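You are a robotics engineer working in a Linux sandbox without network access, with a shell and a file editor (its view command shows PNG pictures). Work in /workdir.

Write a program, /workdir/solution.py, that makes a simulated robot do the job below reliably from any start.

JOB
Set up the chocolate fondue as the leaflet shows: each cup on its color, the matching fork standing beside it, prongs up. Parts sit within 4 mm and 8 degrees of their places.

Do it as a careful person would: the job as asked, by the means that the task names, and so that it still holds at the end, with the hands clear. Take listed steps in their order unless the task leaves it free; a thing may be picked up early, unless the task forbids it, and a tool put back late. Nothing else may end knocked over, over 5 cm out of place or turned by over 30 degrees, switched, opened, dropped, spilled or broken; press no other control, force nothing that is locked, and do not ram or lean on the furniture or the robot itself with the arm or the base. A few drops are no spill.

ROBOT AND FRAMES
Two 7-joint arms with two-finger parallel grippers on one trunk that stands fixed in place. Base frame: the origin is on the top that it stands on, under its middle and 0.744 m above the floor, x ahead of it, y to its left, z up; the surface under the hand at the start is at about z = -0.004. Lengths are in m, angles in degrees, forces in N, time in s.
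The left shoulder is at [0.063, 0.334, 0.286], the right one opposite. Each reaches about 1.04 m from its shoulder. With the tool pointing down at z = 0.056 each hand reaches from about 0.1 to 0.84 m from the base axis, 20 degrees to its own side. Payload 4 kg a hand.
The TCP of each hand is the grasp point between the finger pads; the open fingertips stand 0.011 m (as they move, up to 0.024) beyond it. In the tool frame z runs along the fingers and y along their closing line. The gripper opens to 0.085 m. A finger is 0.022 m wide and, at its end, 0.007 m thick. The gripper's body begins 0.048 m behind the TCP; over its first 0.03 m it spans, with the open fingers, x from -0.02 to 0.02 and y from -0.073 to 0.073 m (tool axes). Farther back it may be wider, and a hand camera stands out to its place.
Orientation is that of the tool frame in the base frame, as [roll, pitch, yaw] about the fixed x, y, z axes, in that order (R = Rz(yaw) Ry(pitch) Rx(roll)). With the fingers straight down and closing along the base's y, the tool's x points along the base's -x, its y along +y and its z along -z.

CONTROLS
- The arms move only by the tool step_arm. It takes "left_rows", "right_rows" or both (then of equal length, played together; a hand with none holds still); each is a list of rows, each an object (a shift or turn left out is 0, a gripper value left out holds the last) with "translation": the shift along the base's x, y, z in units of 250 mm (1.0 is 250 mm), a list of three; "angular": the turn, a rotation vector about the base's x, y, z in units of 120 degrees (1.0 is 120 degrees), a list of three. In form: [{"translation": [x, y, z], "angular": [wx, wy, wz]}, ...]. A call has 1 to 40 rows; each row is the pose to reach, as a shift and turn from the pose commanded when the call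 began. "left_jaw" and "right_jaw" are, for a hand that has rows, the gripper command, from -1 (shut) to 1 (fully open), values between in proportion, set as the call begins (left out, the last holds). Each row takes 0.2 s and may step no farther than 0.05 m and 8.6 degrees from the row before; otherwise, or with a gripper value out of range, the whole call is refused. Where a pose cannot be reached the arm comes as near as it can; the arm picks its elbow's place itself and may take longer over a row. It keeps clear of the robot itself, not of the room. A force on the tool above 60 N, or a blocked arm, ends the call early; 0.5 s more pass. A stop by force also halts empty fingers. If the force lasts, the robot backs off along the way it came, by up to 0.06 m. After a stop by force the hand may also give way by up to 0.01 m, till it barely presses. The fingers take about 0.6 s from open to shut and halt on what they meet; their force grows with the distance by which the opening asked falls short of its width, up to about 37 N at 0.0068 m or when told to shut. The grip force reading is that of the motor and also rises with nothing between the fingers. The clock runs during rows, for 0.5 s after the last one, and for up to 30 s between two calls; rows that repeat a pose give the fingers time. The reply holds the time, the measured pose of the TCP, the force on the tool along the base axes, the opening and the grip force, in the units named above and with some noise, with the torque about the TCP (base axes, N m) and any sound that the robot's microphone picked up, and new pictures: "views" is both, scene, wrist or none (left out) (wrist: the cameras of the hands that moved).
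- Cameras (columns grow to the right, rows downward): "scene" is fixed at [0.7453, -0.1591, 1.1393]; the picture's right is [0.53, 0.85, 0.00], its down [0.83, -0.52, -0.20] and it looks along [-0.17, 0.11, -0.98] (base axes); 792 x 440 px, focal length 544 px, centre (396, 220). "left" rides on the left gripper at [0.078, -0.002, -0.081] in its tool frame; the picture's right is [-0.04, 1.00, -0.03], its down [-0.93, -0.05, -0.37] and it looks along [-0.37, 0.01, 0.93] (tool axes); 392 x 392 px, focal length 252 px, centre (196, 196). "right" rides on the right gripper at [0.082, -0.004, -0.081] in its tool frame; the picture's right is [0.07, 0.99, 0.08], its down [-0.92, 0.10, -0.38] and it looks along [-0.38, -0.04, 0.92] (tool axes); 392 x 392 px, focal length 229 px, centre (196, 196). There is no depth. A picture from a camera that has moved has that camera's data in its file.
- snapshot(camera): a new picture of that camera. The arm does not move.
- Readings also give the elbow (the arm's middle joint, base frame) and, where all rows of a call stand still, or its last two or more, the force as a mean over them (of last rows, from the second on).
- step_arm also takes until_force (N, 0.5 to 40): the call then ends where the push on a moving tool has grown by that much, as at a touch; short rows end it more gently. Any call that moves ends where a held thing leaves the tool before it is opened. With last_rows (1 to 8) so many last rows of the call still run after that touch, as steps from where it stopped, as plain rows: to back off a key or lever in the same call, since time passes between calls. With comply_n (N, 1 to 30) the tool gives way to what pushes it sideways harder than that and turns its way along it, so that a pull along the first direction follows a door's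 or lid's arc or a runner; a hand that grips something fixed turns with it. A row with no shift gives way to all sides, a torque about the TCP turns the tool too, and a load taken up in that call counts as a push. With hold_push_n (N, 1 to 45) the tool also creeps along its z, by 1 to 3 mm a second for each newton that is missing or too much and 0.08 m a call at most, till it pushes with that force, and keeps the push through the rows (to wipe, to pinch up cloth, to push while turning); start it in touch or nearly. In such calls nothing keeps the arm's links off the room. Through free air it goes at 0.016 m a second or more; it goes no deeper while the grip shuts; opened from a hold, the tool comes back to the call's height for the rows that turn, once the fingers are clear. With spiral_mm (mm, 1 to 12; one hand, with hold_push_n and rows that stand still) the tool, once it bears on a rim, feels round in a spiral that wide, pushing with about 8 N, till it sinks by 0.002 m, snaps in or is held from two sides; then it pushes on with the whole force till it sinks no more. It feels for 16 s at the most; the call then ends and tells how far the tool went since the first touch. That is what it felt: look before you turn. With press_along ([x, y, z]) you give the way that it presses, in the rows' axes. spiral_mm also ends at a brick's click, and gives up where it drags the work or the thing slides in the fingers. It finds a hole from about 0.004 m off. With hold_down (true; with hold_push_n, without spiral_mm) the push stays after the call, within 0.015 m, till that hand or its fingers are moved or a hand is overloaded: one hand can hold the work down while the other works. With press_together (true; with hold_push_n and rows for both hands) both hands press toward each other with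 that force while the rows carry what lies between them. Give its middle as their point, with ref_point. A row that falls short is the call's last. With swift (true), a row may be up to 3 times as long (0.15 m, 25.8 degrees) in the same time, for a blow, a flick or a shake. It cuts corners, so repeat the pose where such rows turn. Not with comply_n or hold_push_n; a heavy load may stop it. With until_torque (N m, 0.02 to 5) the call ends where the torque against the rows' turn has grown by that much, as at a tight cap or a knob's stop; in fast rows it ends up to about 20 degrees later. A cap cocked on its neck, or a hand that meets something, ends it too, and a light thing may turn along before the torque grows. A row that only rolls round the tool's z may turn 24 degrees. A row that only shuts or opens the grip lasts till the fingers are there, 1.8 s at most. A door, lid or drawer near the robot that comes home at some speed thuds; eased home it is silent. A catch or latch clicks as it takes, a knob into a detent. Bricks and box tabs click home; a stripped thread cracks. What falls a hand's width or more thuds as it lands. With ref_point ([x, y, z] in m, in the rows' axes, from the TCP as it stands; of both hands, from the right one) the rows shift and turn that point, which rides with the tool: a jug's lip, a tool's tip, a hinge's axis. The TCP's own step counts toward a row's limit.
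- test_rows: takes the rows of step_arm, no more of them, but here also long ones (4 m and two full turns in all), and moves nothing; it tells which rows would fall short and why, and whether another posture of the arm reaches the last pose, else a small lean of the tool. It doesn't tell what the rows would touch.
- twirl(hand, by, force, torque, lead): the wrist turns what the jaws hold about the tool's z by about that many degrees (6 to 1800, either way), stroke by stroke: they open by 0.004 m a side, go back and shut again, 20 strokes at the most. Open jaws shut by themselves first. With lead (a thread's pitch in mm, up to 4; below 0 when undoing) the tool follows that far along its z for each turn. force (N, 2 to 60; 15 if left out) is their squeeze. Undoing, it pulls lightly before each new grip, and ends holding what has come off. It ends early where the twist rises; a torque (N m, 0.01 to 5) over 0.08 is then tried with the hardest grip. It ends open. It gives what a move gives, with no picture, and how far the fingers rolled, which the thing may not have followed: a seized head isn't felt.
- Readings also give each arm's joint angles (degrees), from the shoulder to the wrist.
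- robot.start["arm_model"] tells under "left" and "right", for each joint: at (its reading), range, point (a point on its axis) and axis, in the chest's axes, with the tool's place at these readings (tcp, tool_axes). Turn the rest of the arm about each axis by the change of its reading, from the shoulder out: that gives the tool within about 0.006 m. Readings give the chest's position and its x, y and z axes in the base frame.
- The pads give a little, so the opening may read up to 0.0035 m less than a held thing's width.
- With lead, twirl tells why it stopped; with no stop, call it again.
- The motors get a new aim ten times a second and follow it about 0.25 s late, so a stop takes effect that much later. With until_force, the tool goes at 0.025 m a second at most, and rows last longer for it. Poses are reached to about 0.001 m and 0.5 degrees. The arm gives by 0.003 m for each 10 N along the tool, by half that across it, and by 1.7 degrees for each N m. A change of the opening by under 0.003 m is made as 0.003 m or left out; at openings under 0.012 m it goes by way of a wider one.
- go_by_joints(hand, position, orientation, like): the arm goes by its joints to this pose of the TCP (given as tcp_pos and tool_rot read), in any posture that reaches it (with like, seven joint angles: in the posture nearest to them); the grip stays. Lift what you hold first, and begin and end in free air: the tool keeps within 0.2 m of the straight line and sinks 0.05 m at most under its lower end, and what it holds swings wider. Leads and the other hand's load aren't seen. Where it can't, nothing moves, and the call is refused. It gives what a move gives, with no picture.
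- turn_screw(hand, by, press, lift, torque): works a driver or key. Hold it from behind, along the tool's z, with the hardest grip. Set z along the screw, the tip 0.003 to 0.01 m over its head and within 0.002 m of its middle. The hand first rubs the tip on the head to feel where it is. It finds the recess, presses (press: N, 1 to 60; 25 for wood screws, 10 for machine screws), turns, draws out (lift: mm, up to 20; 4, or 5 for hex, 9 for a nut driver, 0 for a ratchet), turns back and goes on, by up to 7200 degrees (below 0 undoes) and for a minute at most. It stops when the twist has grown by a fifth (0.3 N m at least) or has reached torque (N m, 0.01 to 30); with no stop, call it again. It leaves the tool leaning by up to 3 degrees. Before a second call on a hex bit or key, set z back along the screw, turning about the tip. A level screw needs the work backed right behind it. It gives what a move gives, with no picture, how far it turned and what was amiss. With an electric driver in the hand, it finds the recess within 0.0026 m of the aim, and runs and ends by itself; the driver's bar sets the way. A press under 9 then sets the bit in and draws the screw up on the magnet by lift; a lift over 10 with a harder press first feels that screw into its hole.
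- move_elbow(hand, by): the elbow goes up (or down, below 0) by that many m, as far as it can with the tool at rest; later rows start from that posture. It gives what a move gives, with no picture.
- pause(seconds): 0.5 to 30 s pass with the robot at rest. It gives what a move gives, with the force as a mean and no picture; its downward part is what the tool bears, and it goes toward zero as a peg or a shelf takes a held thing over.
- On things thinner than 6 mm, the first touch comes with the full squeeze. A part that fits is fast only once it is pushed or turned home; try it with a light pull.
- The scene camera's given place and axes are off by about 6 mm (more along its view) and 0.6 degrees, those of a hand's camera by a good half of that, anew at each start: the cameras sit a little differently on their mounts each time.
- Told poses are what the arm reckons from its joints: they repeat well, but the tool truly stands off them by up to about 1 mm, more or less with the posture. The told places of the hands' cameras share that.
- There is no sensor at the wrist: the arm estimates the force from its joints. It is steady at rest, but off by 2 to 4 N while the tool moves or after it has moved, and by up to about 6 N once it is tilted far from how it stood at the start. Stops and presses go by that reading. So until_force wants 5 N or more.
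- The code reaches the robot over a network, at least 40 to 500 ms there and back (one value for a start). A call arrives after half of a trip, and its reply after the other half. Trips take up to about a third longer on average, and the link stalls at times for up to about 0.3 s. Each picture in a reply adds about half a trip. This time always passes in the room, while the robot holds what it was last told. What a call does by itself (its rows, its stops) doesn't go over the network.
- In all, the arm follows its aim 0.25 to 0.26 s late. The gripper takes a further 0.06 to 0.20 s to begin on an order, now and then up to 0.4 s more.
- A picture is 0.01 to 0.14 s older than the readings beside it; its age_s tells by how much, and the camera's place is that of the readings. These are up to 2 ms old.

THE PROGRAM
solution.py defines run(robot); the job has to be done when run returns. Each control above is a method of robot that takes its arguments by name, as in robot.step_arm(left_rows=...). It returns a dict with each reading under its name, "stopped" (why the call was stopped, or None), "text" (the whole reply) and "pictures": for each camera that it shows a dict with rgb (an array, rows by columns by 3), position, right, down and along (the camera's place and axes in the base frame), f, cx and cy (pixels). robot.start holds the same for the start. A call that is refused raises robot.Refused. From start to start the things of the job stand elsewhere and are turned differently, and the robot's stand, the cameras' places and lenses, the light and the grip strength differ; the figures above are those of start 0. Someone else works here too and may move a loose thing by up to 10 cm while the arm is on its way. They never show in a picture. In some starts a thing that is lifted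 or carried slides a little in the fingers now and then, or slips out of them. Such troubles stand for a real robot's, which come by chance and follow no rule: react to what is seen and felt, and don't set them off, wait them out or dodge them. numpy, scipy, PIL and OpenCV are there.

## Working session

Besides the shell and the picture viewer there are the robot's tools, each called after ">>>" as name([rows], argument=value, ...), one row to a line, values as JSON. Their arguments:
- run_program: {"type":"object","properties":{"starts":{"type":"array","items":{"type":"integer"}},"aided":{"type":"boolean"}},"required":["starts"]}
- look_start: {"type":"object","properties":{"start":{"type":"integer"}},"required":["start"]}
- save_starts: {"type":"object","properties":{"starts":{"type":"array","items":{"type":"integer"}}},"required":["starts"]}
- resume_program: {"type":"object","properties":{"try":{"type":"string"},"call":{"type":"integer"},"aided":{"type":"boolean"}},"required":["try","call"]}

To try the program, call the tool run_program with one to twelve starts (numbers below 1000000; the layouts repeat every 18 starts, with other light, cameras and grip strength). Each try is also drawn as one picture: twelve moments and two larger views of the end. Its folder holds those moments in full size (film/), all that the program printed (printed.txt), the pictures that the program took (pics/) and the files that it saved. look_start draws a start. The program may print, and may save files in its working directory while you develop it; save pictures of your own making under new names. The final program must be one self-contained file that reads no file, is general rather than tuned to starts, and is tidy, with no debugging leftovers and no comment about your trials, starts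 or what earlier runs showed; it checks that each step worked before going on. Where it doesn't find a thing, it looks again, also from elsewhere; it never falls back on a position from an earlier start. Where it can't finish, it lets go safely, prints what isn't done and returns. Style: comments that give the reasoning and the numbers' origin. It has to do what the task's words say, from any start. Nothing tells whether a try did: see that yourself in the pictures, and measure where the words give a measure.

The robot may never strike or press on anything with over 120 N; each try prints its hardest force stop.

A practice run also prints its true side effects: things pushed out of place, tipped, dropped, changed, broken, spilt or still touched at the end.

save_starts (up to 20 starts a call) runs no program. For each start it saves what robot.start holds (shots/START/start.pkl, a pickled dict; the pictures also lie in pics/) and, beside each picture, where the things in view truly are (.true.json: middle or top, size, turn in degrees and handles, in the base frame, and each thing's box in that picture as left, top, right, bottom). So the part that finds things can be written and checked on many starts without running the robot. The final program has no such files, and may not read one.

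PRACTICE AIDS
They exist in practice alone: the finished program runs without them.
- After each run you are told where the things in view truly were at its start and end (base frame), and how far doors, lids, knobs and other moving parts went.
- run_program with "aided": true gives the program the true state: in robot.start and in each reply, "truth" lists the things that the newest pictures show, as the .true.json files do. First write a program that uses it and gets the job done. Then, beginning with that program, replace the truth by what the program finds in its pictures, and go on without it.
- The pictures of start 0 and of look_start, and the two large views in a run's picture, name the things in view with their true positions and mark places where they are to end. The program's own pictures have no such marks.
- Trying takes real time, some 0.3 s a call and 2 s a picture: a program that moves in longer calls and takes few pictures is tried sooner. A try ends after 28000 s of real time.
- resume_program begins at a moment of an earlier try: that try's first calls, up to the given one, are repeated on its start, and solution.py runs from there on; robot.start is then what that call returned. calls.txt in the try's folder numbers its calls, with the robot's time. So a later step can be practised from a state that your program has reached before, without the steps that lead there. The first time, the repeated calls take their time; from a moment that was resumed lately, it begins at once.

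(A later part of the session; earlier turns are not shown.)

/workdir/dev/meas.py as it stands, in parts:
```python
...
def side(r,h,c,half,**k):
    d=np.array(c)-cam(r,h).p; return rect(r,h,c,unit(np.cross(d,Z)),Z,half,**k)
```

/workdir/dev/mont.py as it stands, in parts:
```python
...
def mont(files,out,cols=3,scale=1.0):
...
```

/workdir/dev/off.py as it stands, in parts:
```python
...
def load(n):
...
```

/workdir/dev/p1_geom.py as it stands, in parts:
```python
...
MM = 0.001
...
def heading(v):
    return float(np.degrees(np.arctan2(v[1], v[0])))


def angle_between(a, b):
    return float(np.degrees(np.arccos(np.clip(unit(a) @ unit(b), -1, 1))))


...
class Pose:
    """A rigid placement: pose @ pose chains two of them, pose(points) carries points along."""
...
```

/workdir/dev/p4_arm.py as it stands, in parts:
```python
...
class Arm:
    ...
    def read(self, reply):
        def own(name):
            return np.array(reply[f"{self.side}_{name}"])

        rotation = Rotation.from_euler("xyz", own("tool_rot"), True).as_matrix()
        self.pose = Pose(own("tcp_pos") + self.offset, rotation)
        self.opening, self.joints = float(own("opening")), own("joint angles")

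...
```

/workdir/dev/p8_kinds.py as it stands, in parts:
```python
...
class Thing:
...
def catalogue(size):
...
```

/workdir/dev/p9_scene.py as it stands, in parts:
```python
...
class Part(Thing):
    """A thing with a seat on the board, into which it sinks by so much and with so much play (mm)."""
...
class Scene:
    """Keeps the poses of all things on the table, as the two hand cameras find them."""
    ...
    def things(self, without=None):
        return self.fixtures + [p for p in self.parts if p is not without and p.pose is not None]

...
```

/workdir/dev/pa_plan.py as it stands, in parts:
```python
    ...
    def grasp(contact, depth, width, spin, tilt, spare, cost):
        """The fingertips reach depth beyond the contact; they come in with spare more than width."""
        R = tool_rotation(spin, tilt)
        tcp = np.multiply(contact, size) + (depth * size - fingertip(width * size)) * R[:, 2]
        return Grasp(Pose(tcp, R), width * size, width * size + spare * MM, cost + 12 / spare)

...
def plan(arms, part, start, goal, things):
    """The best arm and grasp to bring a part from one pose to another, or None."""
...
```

```bash
cd /workdir && cat dev/p8_kinds.py dev/p9_scene.py dev/pa_plan.py
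```

```text
# ---------------------------------------------------------------- the things of the set

class Kind:
    """The shape and looks of one sort of thing. Its frame stands on the middle of its foot.

    Figures are given in mm at full size; size is the length of such a millimetre in this set.
    The first solid's silhouette and the rims find the thing; a second solid tells which way it
    points, out of the ways that the first leaves open."""

    def __init__(self, name, size, look, solids, rims=(), core=0, period=0, grid=3):
        self.name, self.size, self.look, self.grid = name, size, look, grid * MM
        self.period = period  # it is the same after a turn by so many degrees; 0 if it is round
        self.solids = [solid.scaled(size) for solid in solids]
        body = self.solids[0]
        self.features = [(body.points, look)] + [(circle(r, z) * size, "any") for r, z in rims]
        self.pointer = [(solid.points, "any") for solid in self.solids[1:2]]
        self.middle = (body.points.min(0) + body.points.max(0)) / 2
        self.core = self.middle + circle(core * size, 0, 6 if core else 1)  # these show its look
        points = np.vstack([solid.points for solid in self.solids])
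        self.skin, self.extent, self.height = points[::3], norm(points).max(), points[:, 2].max()

    def distance(self, points):
        return np.min([solid.distance(points) for solid in self.solids], 0)


class Thing:
    def __init__(self, kind, pose):
        self.kind, self.pose = kind, pose

    @property
    def centre(self):
        return self.pose(self.kind.middle)


def catalogue(size):
    handle = Pose((0, -52, 45), turn(X, 88))
    sheet = Pose(R=turn(Y, 55)) @ Pose((-148, 0, 0))
    kinds = [
        Kind("table", MM, "any", [Solid([(-50, 0), (0, 0)], half=(2000, 2000))]),
        Kind("board", size, "any", [Solid([(-24, 10), (0, 10)], half=(170, 90))]),
        Kind("leaflet", MM, "grey", [Solid([(-3, 1), (0, 1)], half=(148, 210), place=sheet)],
             period=360, grid=15),
        Kind("wide tray", size, "grey", [Solid([(0, 8), (14, 14)], half=(155, 116), wall=5)],
             core=90, period=180, grid=10),
        Kind("narrow tray", size, "grey", [Solid([(0, 8), (14, 14)], half=(155, 108), wall=5)],
             core=90, period=180, grid=10),
        Kind("block", size, "wood", [Solid([(0, 4), (16, 4)], half=(32, 32))], period=90),
        Kind("holder", size, "grey", [Solid([(0, 23), (17, 23)])], rims=[(23.2, 16.5), (20.1, 16.5)]),
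        Kind("tea light", size, "grey", [Solid([(0, 19), (15.6, 19)])], rims=[(19, 15.6)]),
        Kind("post", size, "dark", [Solid([(0, 6), (73, 6), (74, 3.2), (81, 3.2), (84, 1.5)])], grid=2.5),
        Kind("rest", size, "dark", [Solid([(0, 9), (8, 9)], half=(49, 49), bore=37)],
             rims=[(37, 8)], core=47, period=90),
        Kind("pot", size, "grey", [Solid([(0, 36), (5, 45), (14, 51.5), (62, 53)], wall=5),
                                   Solid([(0, 9), (51, 10.5)], place=handle)], rims=[(53, 62), (49, 62)]),
    ]
    for colour in COLOURS:
        kinds.append(Kind(colour + " cup", size, colour, [Solid([(0, 19.9), (36.2, 25)])]))
        kinds.append(Kind(colour + " fork", size, colour, [
            Solid([(0, 4.9), (1, 5.9), (84, 5.9), (85, 4.9)]), Solid([(85, 1.3), (160, 1.3)]),
            Solid([(160, 4), (190, 4)])]))
    return {kind.name: kind for kind in kinds}


# ---------------------------------------------------------------- what stands where

class Part(Thing):
    """A thing with a seat on the board, into which it sinks by so much and with so much play (mm)."""

    def __init__(self, kind, seat, sink, play):
        super().__init__(kind, None)
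        self.seat = Pose(np.multiply(seat, kind.size))
        self.sink, self.play = sink * kind.size, play * MM
        self.sort = kind.name.split()[-1]
        self.seated = False
        self.failed = []  # tool poses at which taking it went wrong


class Scene:
    """Keeps the poses of all things on the table, as the two hand cameras find them."""

    AREA = np.array([(0.15, -0.68), (0.85, 0.68)])  # all that the hands can reach
    SURE = 0.4  # a true fit has over half of its outline on edges, a false one under a third

    def __init__(self, arms):
        self.arms, self.kinds, self.parts = arms, catalogue(0.965 * MM), []
        self.board, self.table, self.trays = None, 0.0, []
        # Until all is found, keep over the tallest part and off a leaflet anywhere between the arms.
        self.fixtures = [Thing(self.kinds["table"], Pose((0, 0, 0.09)))] + [
            Thing(self.kinds["leaflet"], Pose((0.36, y, 0))) for y in (-0.1, 0.1)]

    def things(self, without=None):
        return self.fixtures + [p for p in self.parts if p is not without and p.pose is not None]

    def travel(self, arm, goal):
        """Only one arm is out at a time, so they can't meet."""
        for other in self.arms:
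            if other is not arm and norm(other.pose.p - other.home.p) > 0.02:
                other.travel(other.home, self.things())
        arm.travel(goal, self.things())

    def look_at(self, arm, point, distance, spin=0, tilt=-12):
        """Take a picture from as near to this standpoint as the arm comes. Returns one view or none.

        Spin 0 has the camera on the far side. The part of its picture that the fingers leave free
        looks 12 degrees inward, so tilt -12 looks straight down."""
        changes = np.array(list(itertools.product(
            range(-60, 61, 20), range(-24, 25, 8), (-0.06, -0.03, 0, 0.05, 0.1, 0.15))))
        R = np.array([tool_rotation(arm.bearing(point) + 180 + spin + s, tilt + t) for s, t, _ in changes])
        sight = arm.camera + np.outer(distance + changes[:, 2], turn(Y, -12) @ Z)
        p = point - np.einsum("nij,nj->ni", R, sight)
        q, cost = arm.chain.easiest(p, R)
        cost += np.abs(changes) @ (1 / 30, 1 / 12, 1 / 0.05)
        cost[arm.clearance(q, p, R, self.things(), [arm.opening], arm.load).min(1) < 0.025] = np.inf
        best = cost.argmin()
        if np.isinf(cost[best]):
            return []
        self.travel(arm, Pose(p[best], R[best]))
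        return [arm.picture()]

    def look_around(self, point, distance=0.28, arm=None):
        """Pictures of one place from three sides."""
        arm = arm or min(self.arms, key=lambda arm: norm(arm.chain.shoulder - point))
        if arm.load is None:
            arm.set_opening(arm.FULL_OPENING)
        return [view for spin, tilt in ((-80, 8), (0, -20), (80, 8))
                for view in self.look_at(arm, point, distance, spin, tilt)]

    def look_over_half(self, arm, spin=0):
        """Overlapping pictures of the half of the table on this arm's side."""
        side = np.sign(arm.chain.shoulder[1])
        return [view for x, y in ((0.42, 0.46), (0.6, 0.46), (0.6, 0.25), (0.42, 0.25), (0.52, 0.02))
                for view in self.look_at(arm, np.array([x, side * y, 0]), 0.34, spin)]

    def survey(self, spin):
        """Find the board, calibrate the cameras on it, and then find everything else."""
        size, views = self.kinds["board"].size, []
        for arm in self.arms:
            views += self.look_over_half(arm, spin)
            board, colours, merit = locate_board(views, self.AREA, 0.012, size)
            if merit < 0.3:
                raise Trouble("the board is not to be seen")
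            # Turns and tilts tell the camera's errors from the board's pose.
            for turned, tilt in ((-110, -12), (-70, 15), (0, -35), (70, 15), (110, -12)):
                views += self.look_at(arm, board.p, 0.26, turned, tilt)
            views += self.look_at(arm, np.array([0.34, 0, 0.03]), 0.38, -arm.bearing(board.p), 15)
        board, size, share = calibrate(self.arms, views, board.shifted(6 * MM * Z), size)
        if share < 0.6:
            raise Trouble("the board's holes are not to be seen")

        kinds = catalogue(size)
        self.kinds, self.table = kinds, board.p[2] - 24 * size
        self.board = Thing(kinds["board"], board)
        self.fixtures = [Thing(kinds["table"], Pose(self.table * Z)), self.board]
        self.parts = (  # in the leaflet's order
            [Part(kinds[f"{c} cup"], well - 6 * Z, 6, 2) for c, well in zip(colours, WELLS)]
            + [Part(kinds["holder"], -6 * Z, 6, 1), Part(kinds["tea light"], -3 * Z, 14, 1.3)]
            + [Part(kinds["post"], hole - 16 * Z, 16, 1.2) for hole in POST_HOLES]
            + [Part(kinds["rest"], 58 * Z, 10, 1.8), Part(kinds["pot"], 66 * Z, 0, 2)]
            + [Part(kinds[f"{c} fork"], hole - 18 * Z, 18, 1.2) for c, hole in zip(colours, FORK_HOLES)])
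        # The plain steel holder comes last, when the other round things are ruled out.
        for part in sorted(self.parts, key=lambda part: (part.sort == "holder", part.sort == "light")):
            self.find_part(part, views, self.AREA, self.attitudes(part)[:1])
        self.find_fixtures(views)

    def find_fixtures(self, views):
        """The leaflet stands between the arms; the trays and the posts' block lie under parts."""
        def around(sorts, reach):
            places = [part.centre[:2] for part in self.parts if part.sort in sorts and part.pose]
            return np.median(places, 0) + [[-reach], [reach]] if places else self.AREA

        for name, level, area in (("leaflet", 0, [(0.15, -0.3), (0.42, 0.3)]),
                                  ("narrow tray", 0, around(["fork"], 0.09)),
                                  ("wide tray", 0, around(["pot", "rest"], 0.16)),
                                  ("block", 4, around(["post"], 0.06))):
            kind = self.kinds[name]
            attitude = Pose((self.table + level * kind.size) * Z)
            for share, pose in find(kind, attitude, views, area, self.fixtures[:1], 3)[:1]:
                if share > 0.3:
                    self.fixtures.append(Thing(kind, pose))
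        self.trays = [thing for thing in self.fixtures if "tray" in thing.kind.name]
        for part in self.parts:
            if part.pose:
                self.set_on_floor(part)

    def floor(self, point):
        """The height of the board, tray or table under this point."""
        for thing, level in [(self.board, 0)] + [(tray, 4 * tray.kind.size) for tray in self.trays]:
            if np.all(np.abs(thing.pose.inverse()(point)[:2]) < thing.kind.solids[0].half[:2] + 0.01):
                return self.board.pose.p[2] if thing is self.board else self.table + level
        return self.table

    def set_on_floor(self, part):
        """The floor's height is better known than a fitted one. The rest starts on strips 8 mm high."""
        over = part.pose(part.kind.solids[0].points)[:, 2].min() - self.floor(part.centre)
        for level in (0, 8 * part.kind.size):
            if abs(over - level) < 3 * MM:
                part.pose = part.pose.shifted((level - over) * Z)

    def attitudes(self, part):
        """The ways it can rest at the height of a tray's floor, the likeliest first."""
        kind, level = part.kind, self.table + 4 * part.kind.size
        upright = Pose((level + 8 * kind.size * (part.sort == "rest")) * Z)
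        lying = Pose((-kind.middle[2], 0, level + kind.solids[0].radii.max()), turn(Y, 90))
        return {"fork": [lying], "post": [upright, lying]}.get(part.sort, [upright])

    def find_part(self, part, views, area, attitudes):
        found = [one for attitude in attitudes
                 for one in find(part.kind, attitude, views, area, self.things(without=part))]
        share, pose = max(found, key=lambda one: one[0], default=(0, None))
        part.pose = pose if share > self.SURE else None

    def search(self, part, near):
        """Look for a part around this point, and then all over the table."""
        part.pose = None
        if near is not None:
            near = np.append(near[:2], self.table)
            area = near[:2] + [[-0.17], [0.17]]
            self.find_part(part, self.look_around(near, 0.32), area, self.attitudes(part))
        for spin, arm in itertools.product((50, -50), self.arms):
            if part.pose is None:
                self.find_part(part, self.look_over_half(arm, spin), self.AREA, self.attitudes(part))
        if part.pose is None:
            raise Trouble("it is not to be found")
        self.set_on_floor(part)

    def refit(self, part, views, spread):
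        """Fit a part near its pose, leaving out what other parts hide. Returns pose and share."""
        others = [other for other in self.parts if other is not part and other.pose]
        covers = [view.uncovered(others, part.centre) for view in views]
        features = part.kind.features + part.kind.pointer
        return fit(features, part.pose, views, spread, Pose(part.centre), covers)

    def check_board(self, view):
        """Bring the board's pose up to date from the holes that are still open."""
        filled = [part.seat.p[:2] for part in self.parts if part.seated]
        features = [feature for feature in hole_features(self.board.kind.size)
                    if all(norm(feature[0].mean(0)[:2] - seat) > MM for seat in filled)]
        load = view.arm.load
        covering = [p for p in self.parts if p.pose] + [Thing(load.kind, view.arm.pose @ load.pose)]
        board = self.board.pose
        pose, share = fit(features, board, [view], (1.5, 1.5, 0, 0, 0, 0.5), board,
                          [view.uncovered(covering, None)])
        if share > self.SURE:
            self.move_board(pose)
        return share > self.SURE

    def move_board(self, pose):
        change = pose @ self.board.pose.inverse()
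        for thing in [self.board] + [part for part in self.parts if part.seated]:
            thing.pose = change @ thing.pose


# ---------------------------------------------------------------- choosing how to take a part

HOVER = 0.06  # the hand stops this far over a part or seat to look at it

Grasp = collections.namedtuple("Grasp", "tool width opening cost")  # tool: in the part's frame
Plan = collections.namedtuple("Plan", "cost arm grasp")


def grasps(part):
    """The ways to hold a part, leaving out those that its symmetry repeats."""
    size = part.kind.size

    def grasp(contact, depth, width, spin, tilt, spare, cost):
        """The fingertips reach depth beyond the contact; they come in with spare more than width."""
        R = tool_rotation(spin, tilt)
        tcp = np.multiply(contact, size) + (depth * size - fingertip(width * size)) * R[:, 2]
        return Grasp(Pose(tcp, R), width * size, width * size + spare * MM, cost + 12 / spare)

    def rod(height):
        """For a lying rod, a corner of each fingertip comes to 0.7 mm over the floor."""
        return [grasp(height * Z, (5.2 - 11.5 * np.cos(np.radians(tilt))) / np.sin(np.radians(tilt)),
                      11.8, 0, sense * tilt, spare, (90 - tilt) / 40)
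                for tilt in (40, 45, 50, 56, 62, 70, 80, 90) for sense in (1, -1) for spare in (14, 8, 4)]

    def from_above(height, depth, width, tilts):
        return [grasp(height * Z, depth, width, 0, tilt, spare, abs(tilt) / 10)
                for tilt in tilts for spare in (16, 7)]

    if part.sort == "cup":
        options = from_above(35, 16, 51, (0, -12, 12, -24, 24))
    elif part.sort == "holder":  # the fingertips stay over the 6 mm that sink into the board
        options = from_above(12, 4.3, 45.5, (0, -6, 6))
    elif part.sort == "light":
        options = from_above(12, 4.5, 36.5, (0, -6, 6))
    elif part.sort == "post":
        options = from_above(62, 8, 11.8, (0, -10, 10, -20, 20)) if part.pose.axis[2] > 0.7 else rod(52)
    elif part.sort == "rest":  # by one of its sides, with a finger in the big hole
        options = [grasp((0, 46.5, 4), 3.2, 21, spin, 0, spare, 0)
                   for spin in (0, 180) for spare in (16, 8)]
    elif part.sort == "pot":  # by its wall, since it would swing down on its handle
        options = [grasp(turn(Z, around) @ (0, 51, 48), 12, 6, around + flip, tilt, 20, abs(tilt) / 6)
                   for around in range(-135, 136, 15) for flip in (0, 180) for tilt in (0, -12, 12)]
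    else:
        options = rod(64)
    return options


def equivalents(kind, pose):
    """The turns about its axis after which a thing is the same; a lying rod keeps its roll."""
    period = kind.period or (15 if abs(pose.axis[2]) > 0.7 else 180)
    return [Pose(R=turn(Z, spin)) for spin in range(0, 360, 360 if kind.name == "pot" else period)]


def rate(arm, tools, grasp, things):
    """The cost of coming down to each tool pose: strain of the arm plus nearness to things."""
    p, R = stacked(tools)
    q, cost = arm.chain.easiest(p, R)
    cost = (cost + arm.chain.easiest(p + HOVER * Z, R)[1]) / 2
    ok = np.isfinite(cost) & (R[:, 2, 2] < 0.05)
    cost[~ok] = np.inf
    if ok.any():
        gap = np.min([arm.clearance(q[ok], p[ok] + lift * Z, R[ok], things, [grasp.opening])
                      for lift in (0, 0.012, 0.03)], 0)
        # The fingers' balls are a little oversize, so a slight overlap is only costly.
        cost[ok] += np.where(gap > -3 * MM, 4 * np.exp(-np.maximum(gap, -0.01) / (4 * MM)), np.inf).sum(1)
    return cost


def placings(arm, part, grasp, goal, things):
    """The tool poses that bring a part so held to the goal, and their costs."""
    tools = [goal @ turned @ grasp.tool for turned in equivalents(part.kind, goal)]
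    return tools, rate(arm, tools, grasp, things)


def plan(arms, part, start, goal, things):
    """The best arm and grasp to bring a part from one pose to another, or None."""
    best = Plan(np.inf, None, None)
    for arm, grasp in itertools.product(arms, grasps(part)):
        own_gap = part.kind.distance(grasp.tool(arm.balls[:, :3])) - arm.balls[:, 3]
        if grasp.cost > best.cost or own_gap.min() < 0:
            continue
        holds = [turned @ grasp.tool for turned in equivalents(part.kind, start)]
        tools = [start @ hold for hold in holds]
        cost = grasp.cost + rate(arm, tools, grasp, things)
        for failed in part.failed:
            cost += [4 * (norm(t.p - failed.p) < 0.01 and norm(rotvec(t.R @ failed.R.T)) < 20) for t in tools]
        if cost.min() < best.cost:
            total = cost.min() + placings(arm, part, grasp, goal, things)[1].min()
            if total < best.cost:
                best = Plan(total, arm, grasp._replace(tool=holds[cost.argmin()]))
    return best if best.arm else None
```

```bash
cd /workdir && cat dev/off.py dev/t_scene.py dev/t_find.py; ls; ls runs 2>/dev/null
```

```text
import pickle,glob,sys,time
from types import SimpleNamespace as NS
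for f in sorted(glob.glob('dev/p[0-9a-z]_*.py')): exec(compile(open(f).read(),f,'exec'))
sys.path.insert(0,'dev'); from mont import mont
np.set_printoptions(suppress=True,linewidth=200)
FILES={int(f.split('start')[1].split('/')[0]):f for f in glob.glob('runs/01[23]_*/shots.pkl')}
class FakeArm:
    def __init__(s,side): s.side=side; s.mount_error=np.zeros(6); s.offset=np.zeros(3); s.balls=hand_balls(np.array([.08,0,-.081]))
    def correct(s,m,o): s.mount_error,s.offset=m,o
def load(n):
    truth,S=pickle.load(open(FILES[n],'rb'))
    arms={s:FakeArm(s) for s in('left','right')}; V=[]; T={}
    for tag,side,pic,pose,op,tr in S:
        a=arms[side]; a.pose=Pose(*pose); a.opening=op; a.load=None; v=View(pic,a); v.tag=tag; v.raw=pic['rgb']; V.append(v)
        for t in tr or []: T[t['name']+(str(np.round(np.array(t['centre'][:2])/.02)) if 'post' in t['name'] else '')]=t
    L=[]
    for t in list(truth)+list(T.values()):
        if not any(u['name']==t['name'] and norm(np.subtract(u['centre'],t['centre']))<.005 for u in L): L.append(t)
    return arms,V,L
def loadcal(n):
    arms,V,T=load(n); p,R,size,e=pickle.load(open('dev/cal.pkl','rb'))[n]
    for v in V: v.pose=v.corrected(*e[v.arm.side])
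    return arms,V,T,Pose(p,R),size
exec(open('dev/off.py').read())
def mkscene(n):
    fake,V,T=load(n); st=pickle.load(open('shots/0/start.pkl','rb'))
    arms=[Arm(NS(start=st),s) for s in('left','right')]
    for v in V: v.arm=arms[v.arm.side=='right']
    sc=Scene(arms); sc.look_at=lambda *a,**k:[]; sc.look_over_half=lambda arm,spin=0:[v for v in V if v.arm is arm]
    return sc,V,T
_find=find; LOG=[]
def find(kind,*a,**k):
    F=_find(kind,*a,**k); LOG.append('%s %.2f/%.2f'%(kind.name[:3]+kind.name.split()[-1][0],F[0][0] if F else 0,F[1][0] if len(F)>1 else 0)); return F
if __name__=='__main__':
  for n in map(int,sys.argv[1:]):
    sc,V,T=mkscene(n); t=time.time(); LOG.clear(); sc.survey(0); bad=[]
    for p in sc.parts:
        k=p.kind; name=k.name
        if p.pose is None: bad.append(name+' MISSING'); continue
        tt=[x for x in T if name.split()[0] in x['name'].split() and name.split()[-1]==x['name'].split()[-1]]
        c=p.pose((0,-25*k.size*(name=='pot'),k.height/2))
        if tt:
            e=min((c-x['centre'] for x in tt),key=norm)*1000
            if norm(e)>1.6: bad.append(f'{name} {e.round(1)}')
    print(n,'%.0fs'%(time.time()-t),bad,' '.join(l for l in LOG if l[3] in 'hlt' or float(l.split()[-1][:4])<.55))
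    pickle.dump((sc.kinds['board'].size,sc.table,[(f.kind.name,f.pose.p,f.pose.R) for f in sc.fixtures],[(p.kind.name,p.pose and (p.pose.p,p.pose.R),p.seat.p,p.sink,p.play) for p in sc.parts]),open(f'dev/scene{n}.pkl','wb'))
exec(open('dev/off.py').read())
AREA=((.1,-.68),(.85,.68))
def draw(v,things):
    im=cv2.resize(v.raw[...,::-1],None,fx=2,fy=2,interpolation=cv2.INTER_CUBIC); im=(255*(im/255.)**.7).astype('u1')
    for k,p in things:
        if (p(k.middle)-v.pose.p)@v.pose.axis<.05: continue
        for pts,look in k.features+k.pointer:
            on,n=outline(pts,p,v); uv=v.project(p(on))
            for u in uv[sample(v.free,uv)>0]: cv2.circle(im,tuple(((u+.5)*2-.5).round().astype(int).tolist()),1,(255,255,0),-1)
    return im
if __name__=='__main__':
  names=sys.argv[1].split(','); ims=[]
  for n in map(int,sys.argv[2:]) if sys.argv[2:] else sorted(FILES):
    arms,V,T,B,size=loadcal(n); K=catalogue(size); table=B.p[2]-24*size; out=[]; things=[]
    for name,k in K.items():
        if not any(x in name for x in names): continue
        z={'rest':12,'leaflet':0}.get(name,0 if 'tray' in name else 4)*size+table
        att=Pose((0,0,z))
        if 'fork' in name: att=Pose((-k.middle[2],0,z+5.9*size),turn(Y,90))
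        t=time.time(); F=find(k,att,V,AREA,8 if name=='post' else 4); t=time.time()-t
        m=4 if name=='post' else 1; s=''
        for q,p in F[:m]:
            things.append((k,p)); c=p((0,-25*size*(name=='pot'),k.height/2))
            tt=[x for x in T if name.split()[0] in x['name'].split() and name.split()[-1]==x['name'].split()[-1]]
            s+=' %.2f'%q
            if tt: e=min((c-x['centre'] for x in tt),key=norm)*1000; s+='(%.1f z%.1f)'%(norm(e[:2]),(p.p[2]-att.p[2])*1000)
            else: s+='(z%.1f)'%((p.p[2]-att.p[2])*1000)
        out.append(f"{name[:5]}{s} next {F[m][0] if len(F)>m else 0:.2f} {t:.0f}s")
    print(n,' | '.join(out)); ims+=[draw(V[i],things) for i in (1,3,13)]
  mont(ims[:6],'pics/m.png',3,0.8)
dev
pics
runs
shots
solution.py
start0
002_start0
003_start0
005_start0
006_start0
007_start0
008_start0
009_start0
010_start0
011_start91
012_start91
012_start92
013_start100
013_start101
013_start102
013_start106
013_start107
013_start94
013_start96
```

View /workdir/start0/pics/000_scene.png

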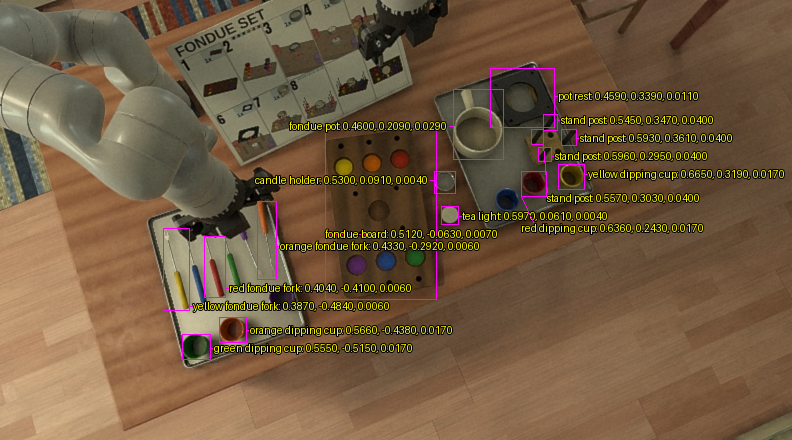

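```bash
cd /workdir && cat > dev/t_plan.py <<'EOF'
exec(open('dev/off.py').read())
def loadscene(n):
    size,table,fx,parts=pickle.load(open(f'dev/scene{n}.pkl','rb'))
    st=pickle.load(open('shots/0/start.pkl','rb'))
    arms=[Arm(NS(start=st),s) for s in('left','right')]
    sc=Scene(arms); K=sc.kinds=catalogue(size); sc.table=table
    sc.fixtures=[Thing(K[nm],Pose(p,R)) for nm,p,R in fx]; sc.board=sc.fixtures[1]; sc.trays=[t for t in sc.fixtures if 'tray' in t.kind.name]
    for nm,pose,seat,sink,play in parts:
        P=Part(K[nm],seat/size,sink/size,play/MM); P.pose=pose and Pose(*pose); sc.parts.append(P)
    return sc
if __name__=='__main__':
  for n in map(int,sys.argv[1:]):
    sc=loadscene(n); out=[]
    print(n,'board',sc.board.pose.p.round(3),round(heading(sc.board.pose.R[:,0])))
    for part in sc.parts:
        if part.pose is None: continue
        goal=sc.board.pose@part.seat; t=time.time()
        P=plan(sc.arms,part,part.pose,goal,sc.things(without=part)); t=time.time()-t
        if P: 
            tool=part.pose@P.grasp.tool
            out.append(f"{part.kind.name[:3]}{part.sort[0]} {P.arm.side[0]} {P.cost:.1f} t{angle_between(tool.axis,-Z):.0f} s{(P.grasp.opening-P.grasp.width)*1000:.0f} {t:.1f}s")
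        else: out.append(f"{part.kind.name} NONE {t:.1f}s")
        part.pose=goal
    print('  '+' | '.join(out))
EOF
python3 dev/t_plan.py 91 92 94 96 100 101 102 106 107
```

```text
91 board [0.437 0.044 0.016] 102
  redc l 1.1 t0 s16 0.0s | orac r 1.1 t0 s16 0.0s | yelc l 1.1 t0 s16 0.0s | grec r 1.0 t0 s16 0.0s | bluc l 1.2 t0 s16 0.0s | purc r 1.2 t0 s16 0.0s | holh l 2.5 t0 s16 0.1s | teal l 3.7 t0 s16 0.1s | posp l 1.0 t0 s16 0.0s | posp r 2.6 t10 s16 0.0s | posp r 2.8 t10 s16 0.1s | posp r 2.3 t10 s16 0.0s | resr l 1.8 t0 s16 0.0s | potp r 0.7 t0 s20 0.2s | redf r 4.5 t34 s14 0.3s | oraf r 5.5 t20 s14 0.3s | yelf r 5.4 t40 s8 0.3s | gref l 3.8 t34 s14 0.3s | bluf r 8.7 t28 s14 0.5s | purf l 3.3 t28 s14 0.3s
92 board [0.465 0.021 0.02 ] 86
  redc l 1.1 t0 s16 0.0s | orac r 1.2 t0 s16 0.0s | yelc l 1.0 t0 s16 0.0s | grec r 1.0 t0 s16 0.0s | bluc l 0.9 t0 s16 0.0s | purc r 1.2 t0 s16 0.1s | holh l 4.5 t0 s16 0.1s | teal l 5.0 t0 s16 0.1s | posp l 1.4 t0 s16 0.0s | posp l 0.8 t0 s16 0.0s | posp l 0.9 t0 s16 0.0s | posp l 0.8 t0 s16 0.0s | resr l 1.5 t0 s16 0.0s | potp l 1.2 t0 s20 0.2s | redf l 4.2 t34 s14 0.3s | oraf r 5.0 t34 s14 0.7s | yelf r 6.0 t28 s14 0.2s | gref l 3.4 t28 s14 0.2s | bluf l 4.8 t50 s14 0.2s | purf r 4.4 t40 s14 0.4s
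94 board [ 0.565 -0.076  0.016] 80
  redc l 1.3 t0 s16 0.0s | orac r 1.2 t0 s16 0.0s | yelc l 2.7 t12 s16 0.0s | grec r 1.0 t0 s16 0.0s | bluc l 0.9 t0 s16 0.0s | holh l 3.2 t0 s16 0.1s | teal l 3.5 t0 s16 0.1s | posp l 2.1 t0 s16 0.0s | posp l 2.4 t10 s16 0.0s | posp l 0.8 t0 s16 0.0s | posp l 0.9 t0 s16 0.0s | resr l 1.5 t0 s16 0.0s | potp l 1.1 t0 s20 0.2s | redf r 6.7 t20 s14 0.2s | oraf r 10.2 t20 s4 0.3s | yelf r 15.7 t28 s4 0.2s | gref l 5.3 t50 s14 0.2s | bluf r 9.0 t28 s14 0.3s | purf r 4.8 t45 s14 0.4s
96 board [ 0.532 -0.087  0.014] 173
  redc l 2.8 t12 s16 0.0s | orac r 1.3 t0 s16 0.0s | yelc l 1.5 t0 s16 0.0s | grec r 1.2 t0 s16 0.0s | bluc l 1.1 t0 s16 0.0s | purc r 1.2 t0 s16 0.0s | holh l 3.7 t0 s16 0.1s | teal r 3.7 t0 s16 0.2s | posp l 1.3 t0 s16 0.0s | posp l 0.9 t0 s16 0.0s | posp l 1.0 t0 s16 0.0s | posp l 0.8 t0 s16 0.0s | resr l 1.6 t0 s16 0.0s | potp l 0.8 t0 s20 0.2s | redf r 6.0 t20 s14 0.3s | orange fork NONE 0.2s | yelf r 14.0 t20 s14 0.2s | gref r 4.7 t28 s14 0.2s | bluf r 4.6 t28 s14 0.2s | purf r 3.8 t20 s14 0.3s
100 board [ 0.438 -0.02   0.017] 67
  redc l 1.2 t0 s16 0.0s | orac r 1.2 t0 s16 0.0s | yelc l 1.1 t0 s16 0.0s | grec r 0.9 t0 s16 0.0s | bluc l 1.1 t0 s16 0.0s | purc r 1.2 t0 s16 0.0s | holh l 3.0 t0 s16 0.1s | teal l 4.1 t0 s16 0.1s | posp l 2.5 t0 s16 0.0s | posp l 1.9 t0 s16 0.0s | posp l 1.4 t0 s16 0.0s | posp l 0.8 t0 s16 0.0s | resr l 1.4 t0 s16 0.0s | potp l 0.8 t0 s20 0.2s | redf l 4.4 t40 s14 0.2s | oraf r 6.2 t28 s8 0.4s | yelf r 9.0 t10 s14 0.2s | gref l 3.6 t28 s14 0.2s | bluf l 4.8 t50 s14 0.2s | purf l 3.1 t28 s14 0.2s
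101 board [0.473 0.036 0.017] 175
  redc l 1.2 t0 s16 0.0s | orac r 1.2 t0 s16 0.1s | yelc l 1.1 t0 s16 0.0s | grec r 1.1 t0 s16 0.0s | bluc l 1.1 t0 s16 0.0s | purc r 0.9 t0 s16 0.1s | holh l 3.6 t0 s16 0.1s | teal l 3.6 t0 s16 0.1s | posp l 2.7 t0 s16 0.0s | posp l 2.0 t0 s16 0.0s | posp l 1.4 t0 s16 0.0s | posp l 0.9 t0 s16 0.0s | resr l 1.5 t0 s16 0.0s | potp l 0.8 t0 s20 0.1s | redf l 5.0 t34 s8 0.4s | oraf l 6.8 t20 s8 0.6s | yelf l 6.8 t45 s8 0.3s | gref l 4.8 t45 s14 0.4s | bluf l 3.8 t40 s14 0.2s | purf l 3.3 t28 s14 0.3s
102 board [0.506 0.016 0.02 ] 97
  redc l 1.2 t0 s16 0.0s | orac r 0.9 t0 s16 0.0s | yelc l 1.1 t0 s16 0.0s | grec r 1.1 t0 s16 0.0s | bluc l 1.0 t0 s16 0.0s | holh l 2.9 t0 s16 0.1s | teal l 4.1 t0 s16 0.1s | posp l 2.6 t0 s16 0.0s | posp l 2.0 t0 s16 0.0s | posp l 1.4 t0 s16 0.0s | posp l 0.8 t0 s16 0.0s | resr l 2.7 t0 s16 0.0s | potp r 0.7 t0 s20 0.2s | redf r 4.4 t40 s14 0.3s | orange fork NONE 0.2s | yelf r 5.4 t40 s14 0.3s | gref r 4.0 t34 s14 0.2s | bluf r 9.8 t28 s8 0.5s | purf l 3.5 t34 s14 0.2s
106 board [0.503 0.059 0.018] 84
  redc l 1.1 t0 s16 0.0s | orac r 1.2 t0 s16 0.0s | yelc l 1.0 t0 s16 0.0s | grec r 1.0 t0 s16 0.0s | bluc l 1.1 t0 s16 0.0s | purc r 2.5 t12 s16 0.1s | holh l 2.5 t0 s16 0.1s | teal l 4.2 t0 s16 0.1s | posp l 0.9 t0 s16 0.0s | posp l 0.8 t0 s16 0.0s | posp l 0.9 t0 s16 0.0s | posp l 0.8 t0 s16 0.0s | resr l 1.3 t0 s16 0.0s | potp l 1.0 t0 s20 0.2s | redf l 3.7 t28 s14 0.3s | oraf r 4.5 t28 s14 0.5s | yelf r 10.7 t10 s14 0.2s | gref l 3.2 t28 s14 0.2s | bluf l 4.5 t40 s14 0.2s | purf l 3.0 t28 s14 0.3s
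107 board [0.51  0.079 0.015] 95
  redc l 1.2 t0 s16 0.0s | orac r 1.0 t0 s16 0.0s | yelc l 1.0 t0 s16 0.0s | grec r 0.9 t0 s16 0.0s | bluc l 1.1 t0 s16 0.0s | purc r 2.5 t12 s16 0.1s | holh l 3.4 t0 s16 0.1s | teal l 3.8 t0 s16 0.1s | posp l 0.9 t0 s16 0.0s | posp l 1.0 t0 s16 0.0s | posp l 0.9 t0 s16 0.0s | posp l 0.9 t0 s16 0.0s | resr l 1.7 t0 s16 0.0s | potp l 1.4 t0 s20 0.2s | redf l 4.4 t40 s14 0.3s | oraf r 7.6 t20 s8 0.6s | yelf r 5.3 t34 s14 0.2s | gref l 3.0 t28 s14 0.3s | bluf r 10.6 t20 s14 0.3s | purf l 4.4 t10 s14 0.4s
```

```bash
cd /workdir && cat dev/mont.py; python3 - <<'EOF'
import cv2,sys,glob
sys.path.insert(0,'dev'); from mont import mont
ims=[]
for n in [1,5,9,14,19,23,27,31,36,54,18,33]:
    f=glob.glob(f'shots/{n}/pics/*scene.png')[0]
    im=cv2.imread(f); ims.append(cv2.resize(im[0:200,150:450],None,fx=1.6,fy=1.6,interpolation=cv2.INTER_CUBIC))
mont(ims,'pics/m.png',4,1.0)
EOF
```

```text
import sys, numpy as np, cv2
def mont(files,out,cols=3,scale=1.0):
    ims=[cv2.imread(f) if isinstance(f,str) else f for f in files]
    ims=[cv2.resize(i,None,fx=scale,fy=scale,interpolation=cv2.INTER_CUBIC) for i in ims]
    h=max(i.shape[0] for i in ims); w=max(i.shape[1] for i in ims)
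    rows=(len(ims)+cols-1)//cols
    g=np.zeros((rows*h,cols*w,3),np.uint8)
    for k,i in enumerate(ims):
        if isinstance(files[k],str): cv2.putText(i,files[k].split('/')[-1],(2,12),0,0.4,(0,255,255),1)
        g[k//cols*h:k//cols*h+i.shape[0],k%cols*w:k%cols*w+i.shape[1]]=i
    cv2.imwrite(out,g)
if __name__=='__main__':
    mont(sys.argv[4:],sys.argv[1],int(sys.argv[2]),float(sys.argv[3]))
```

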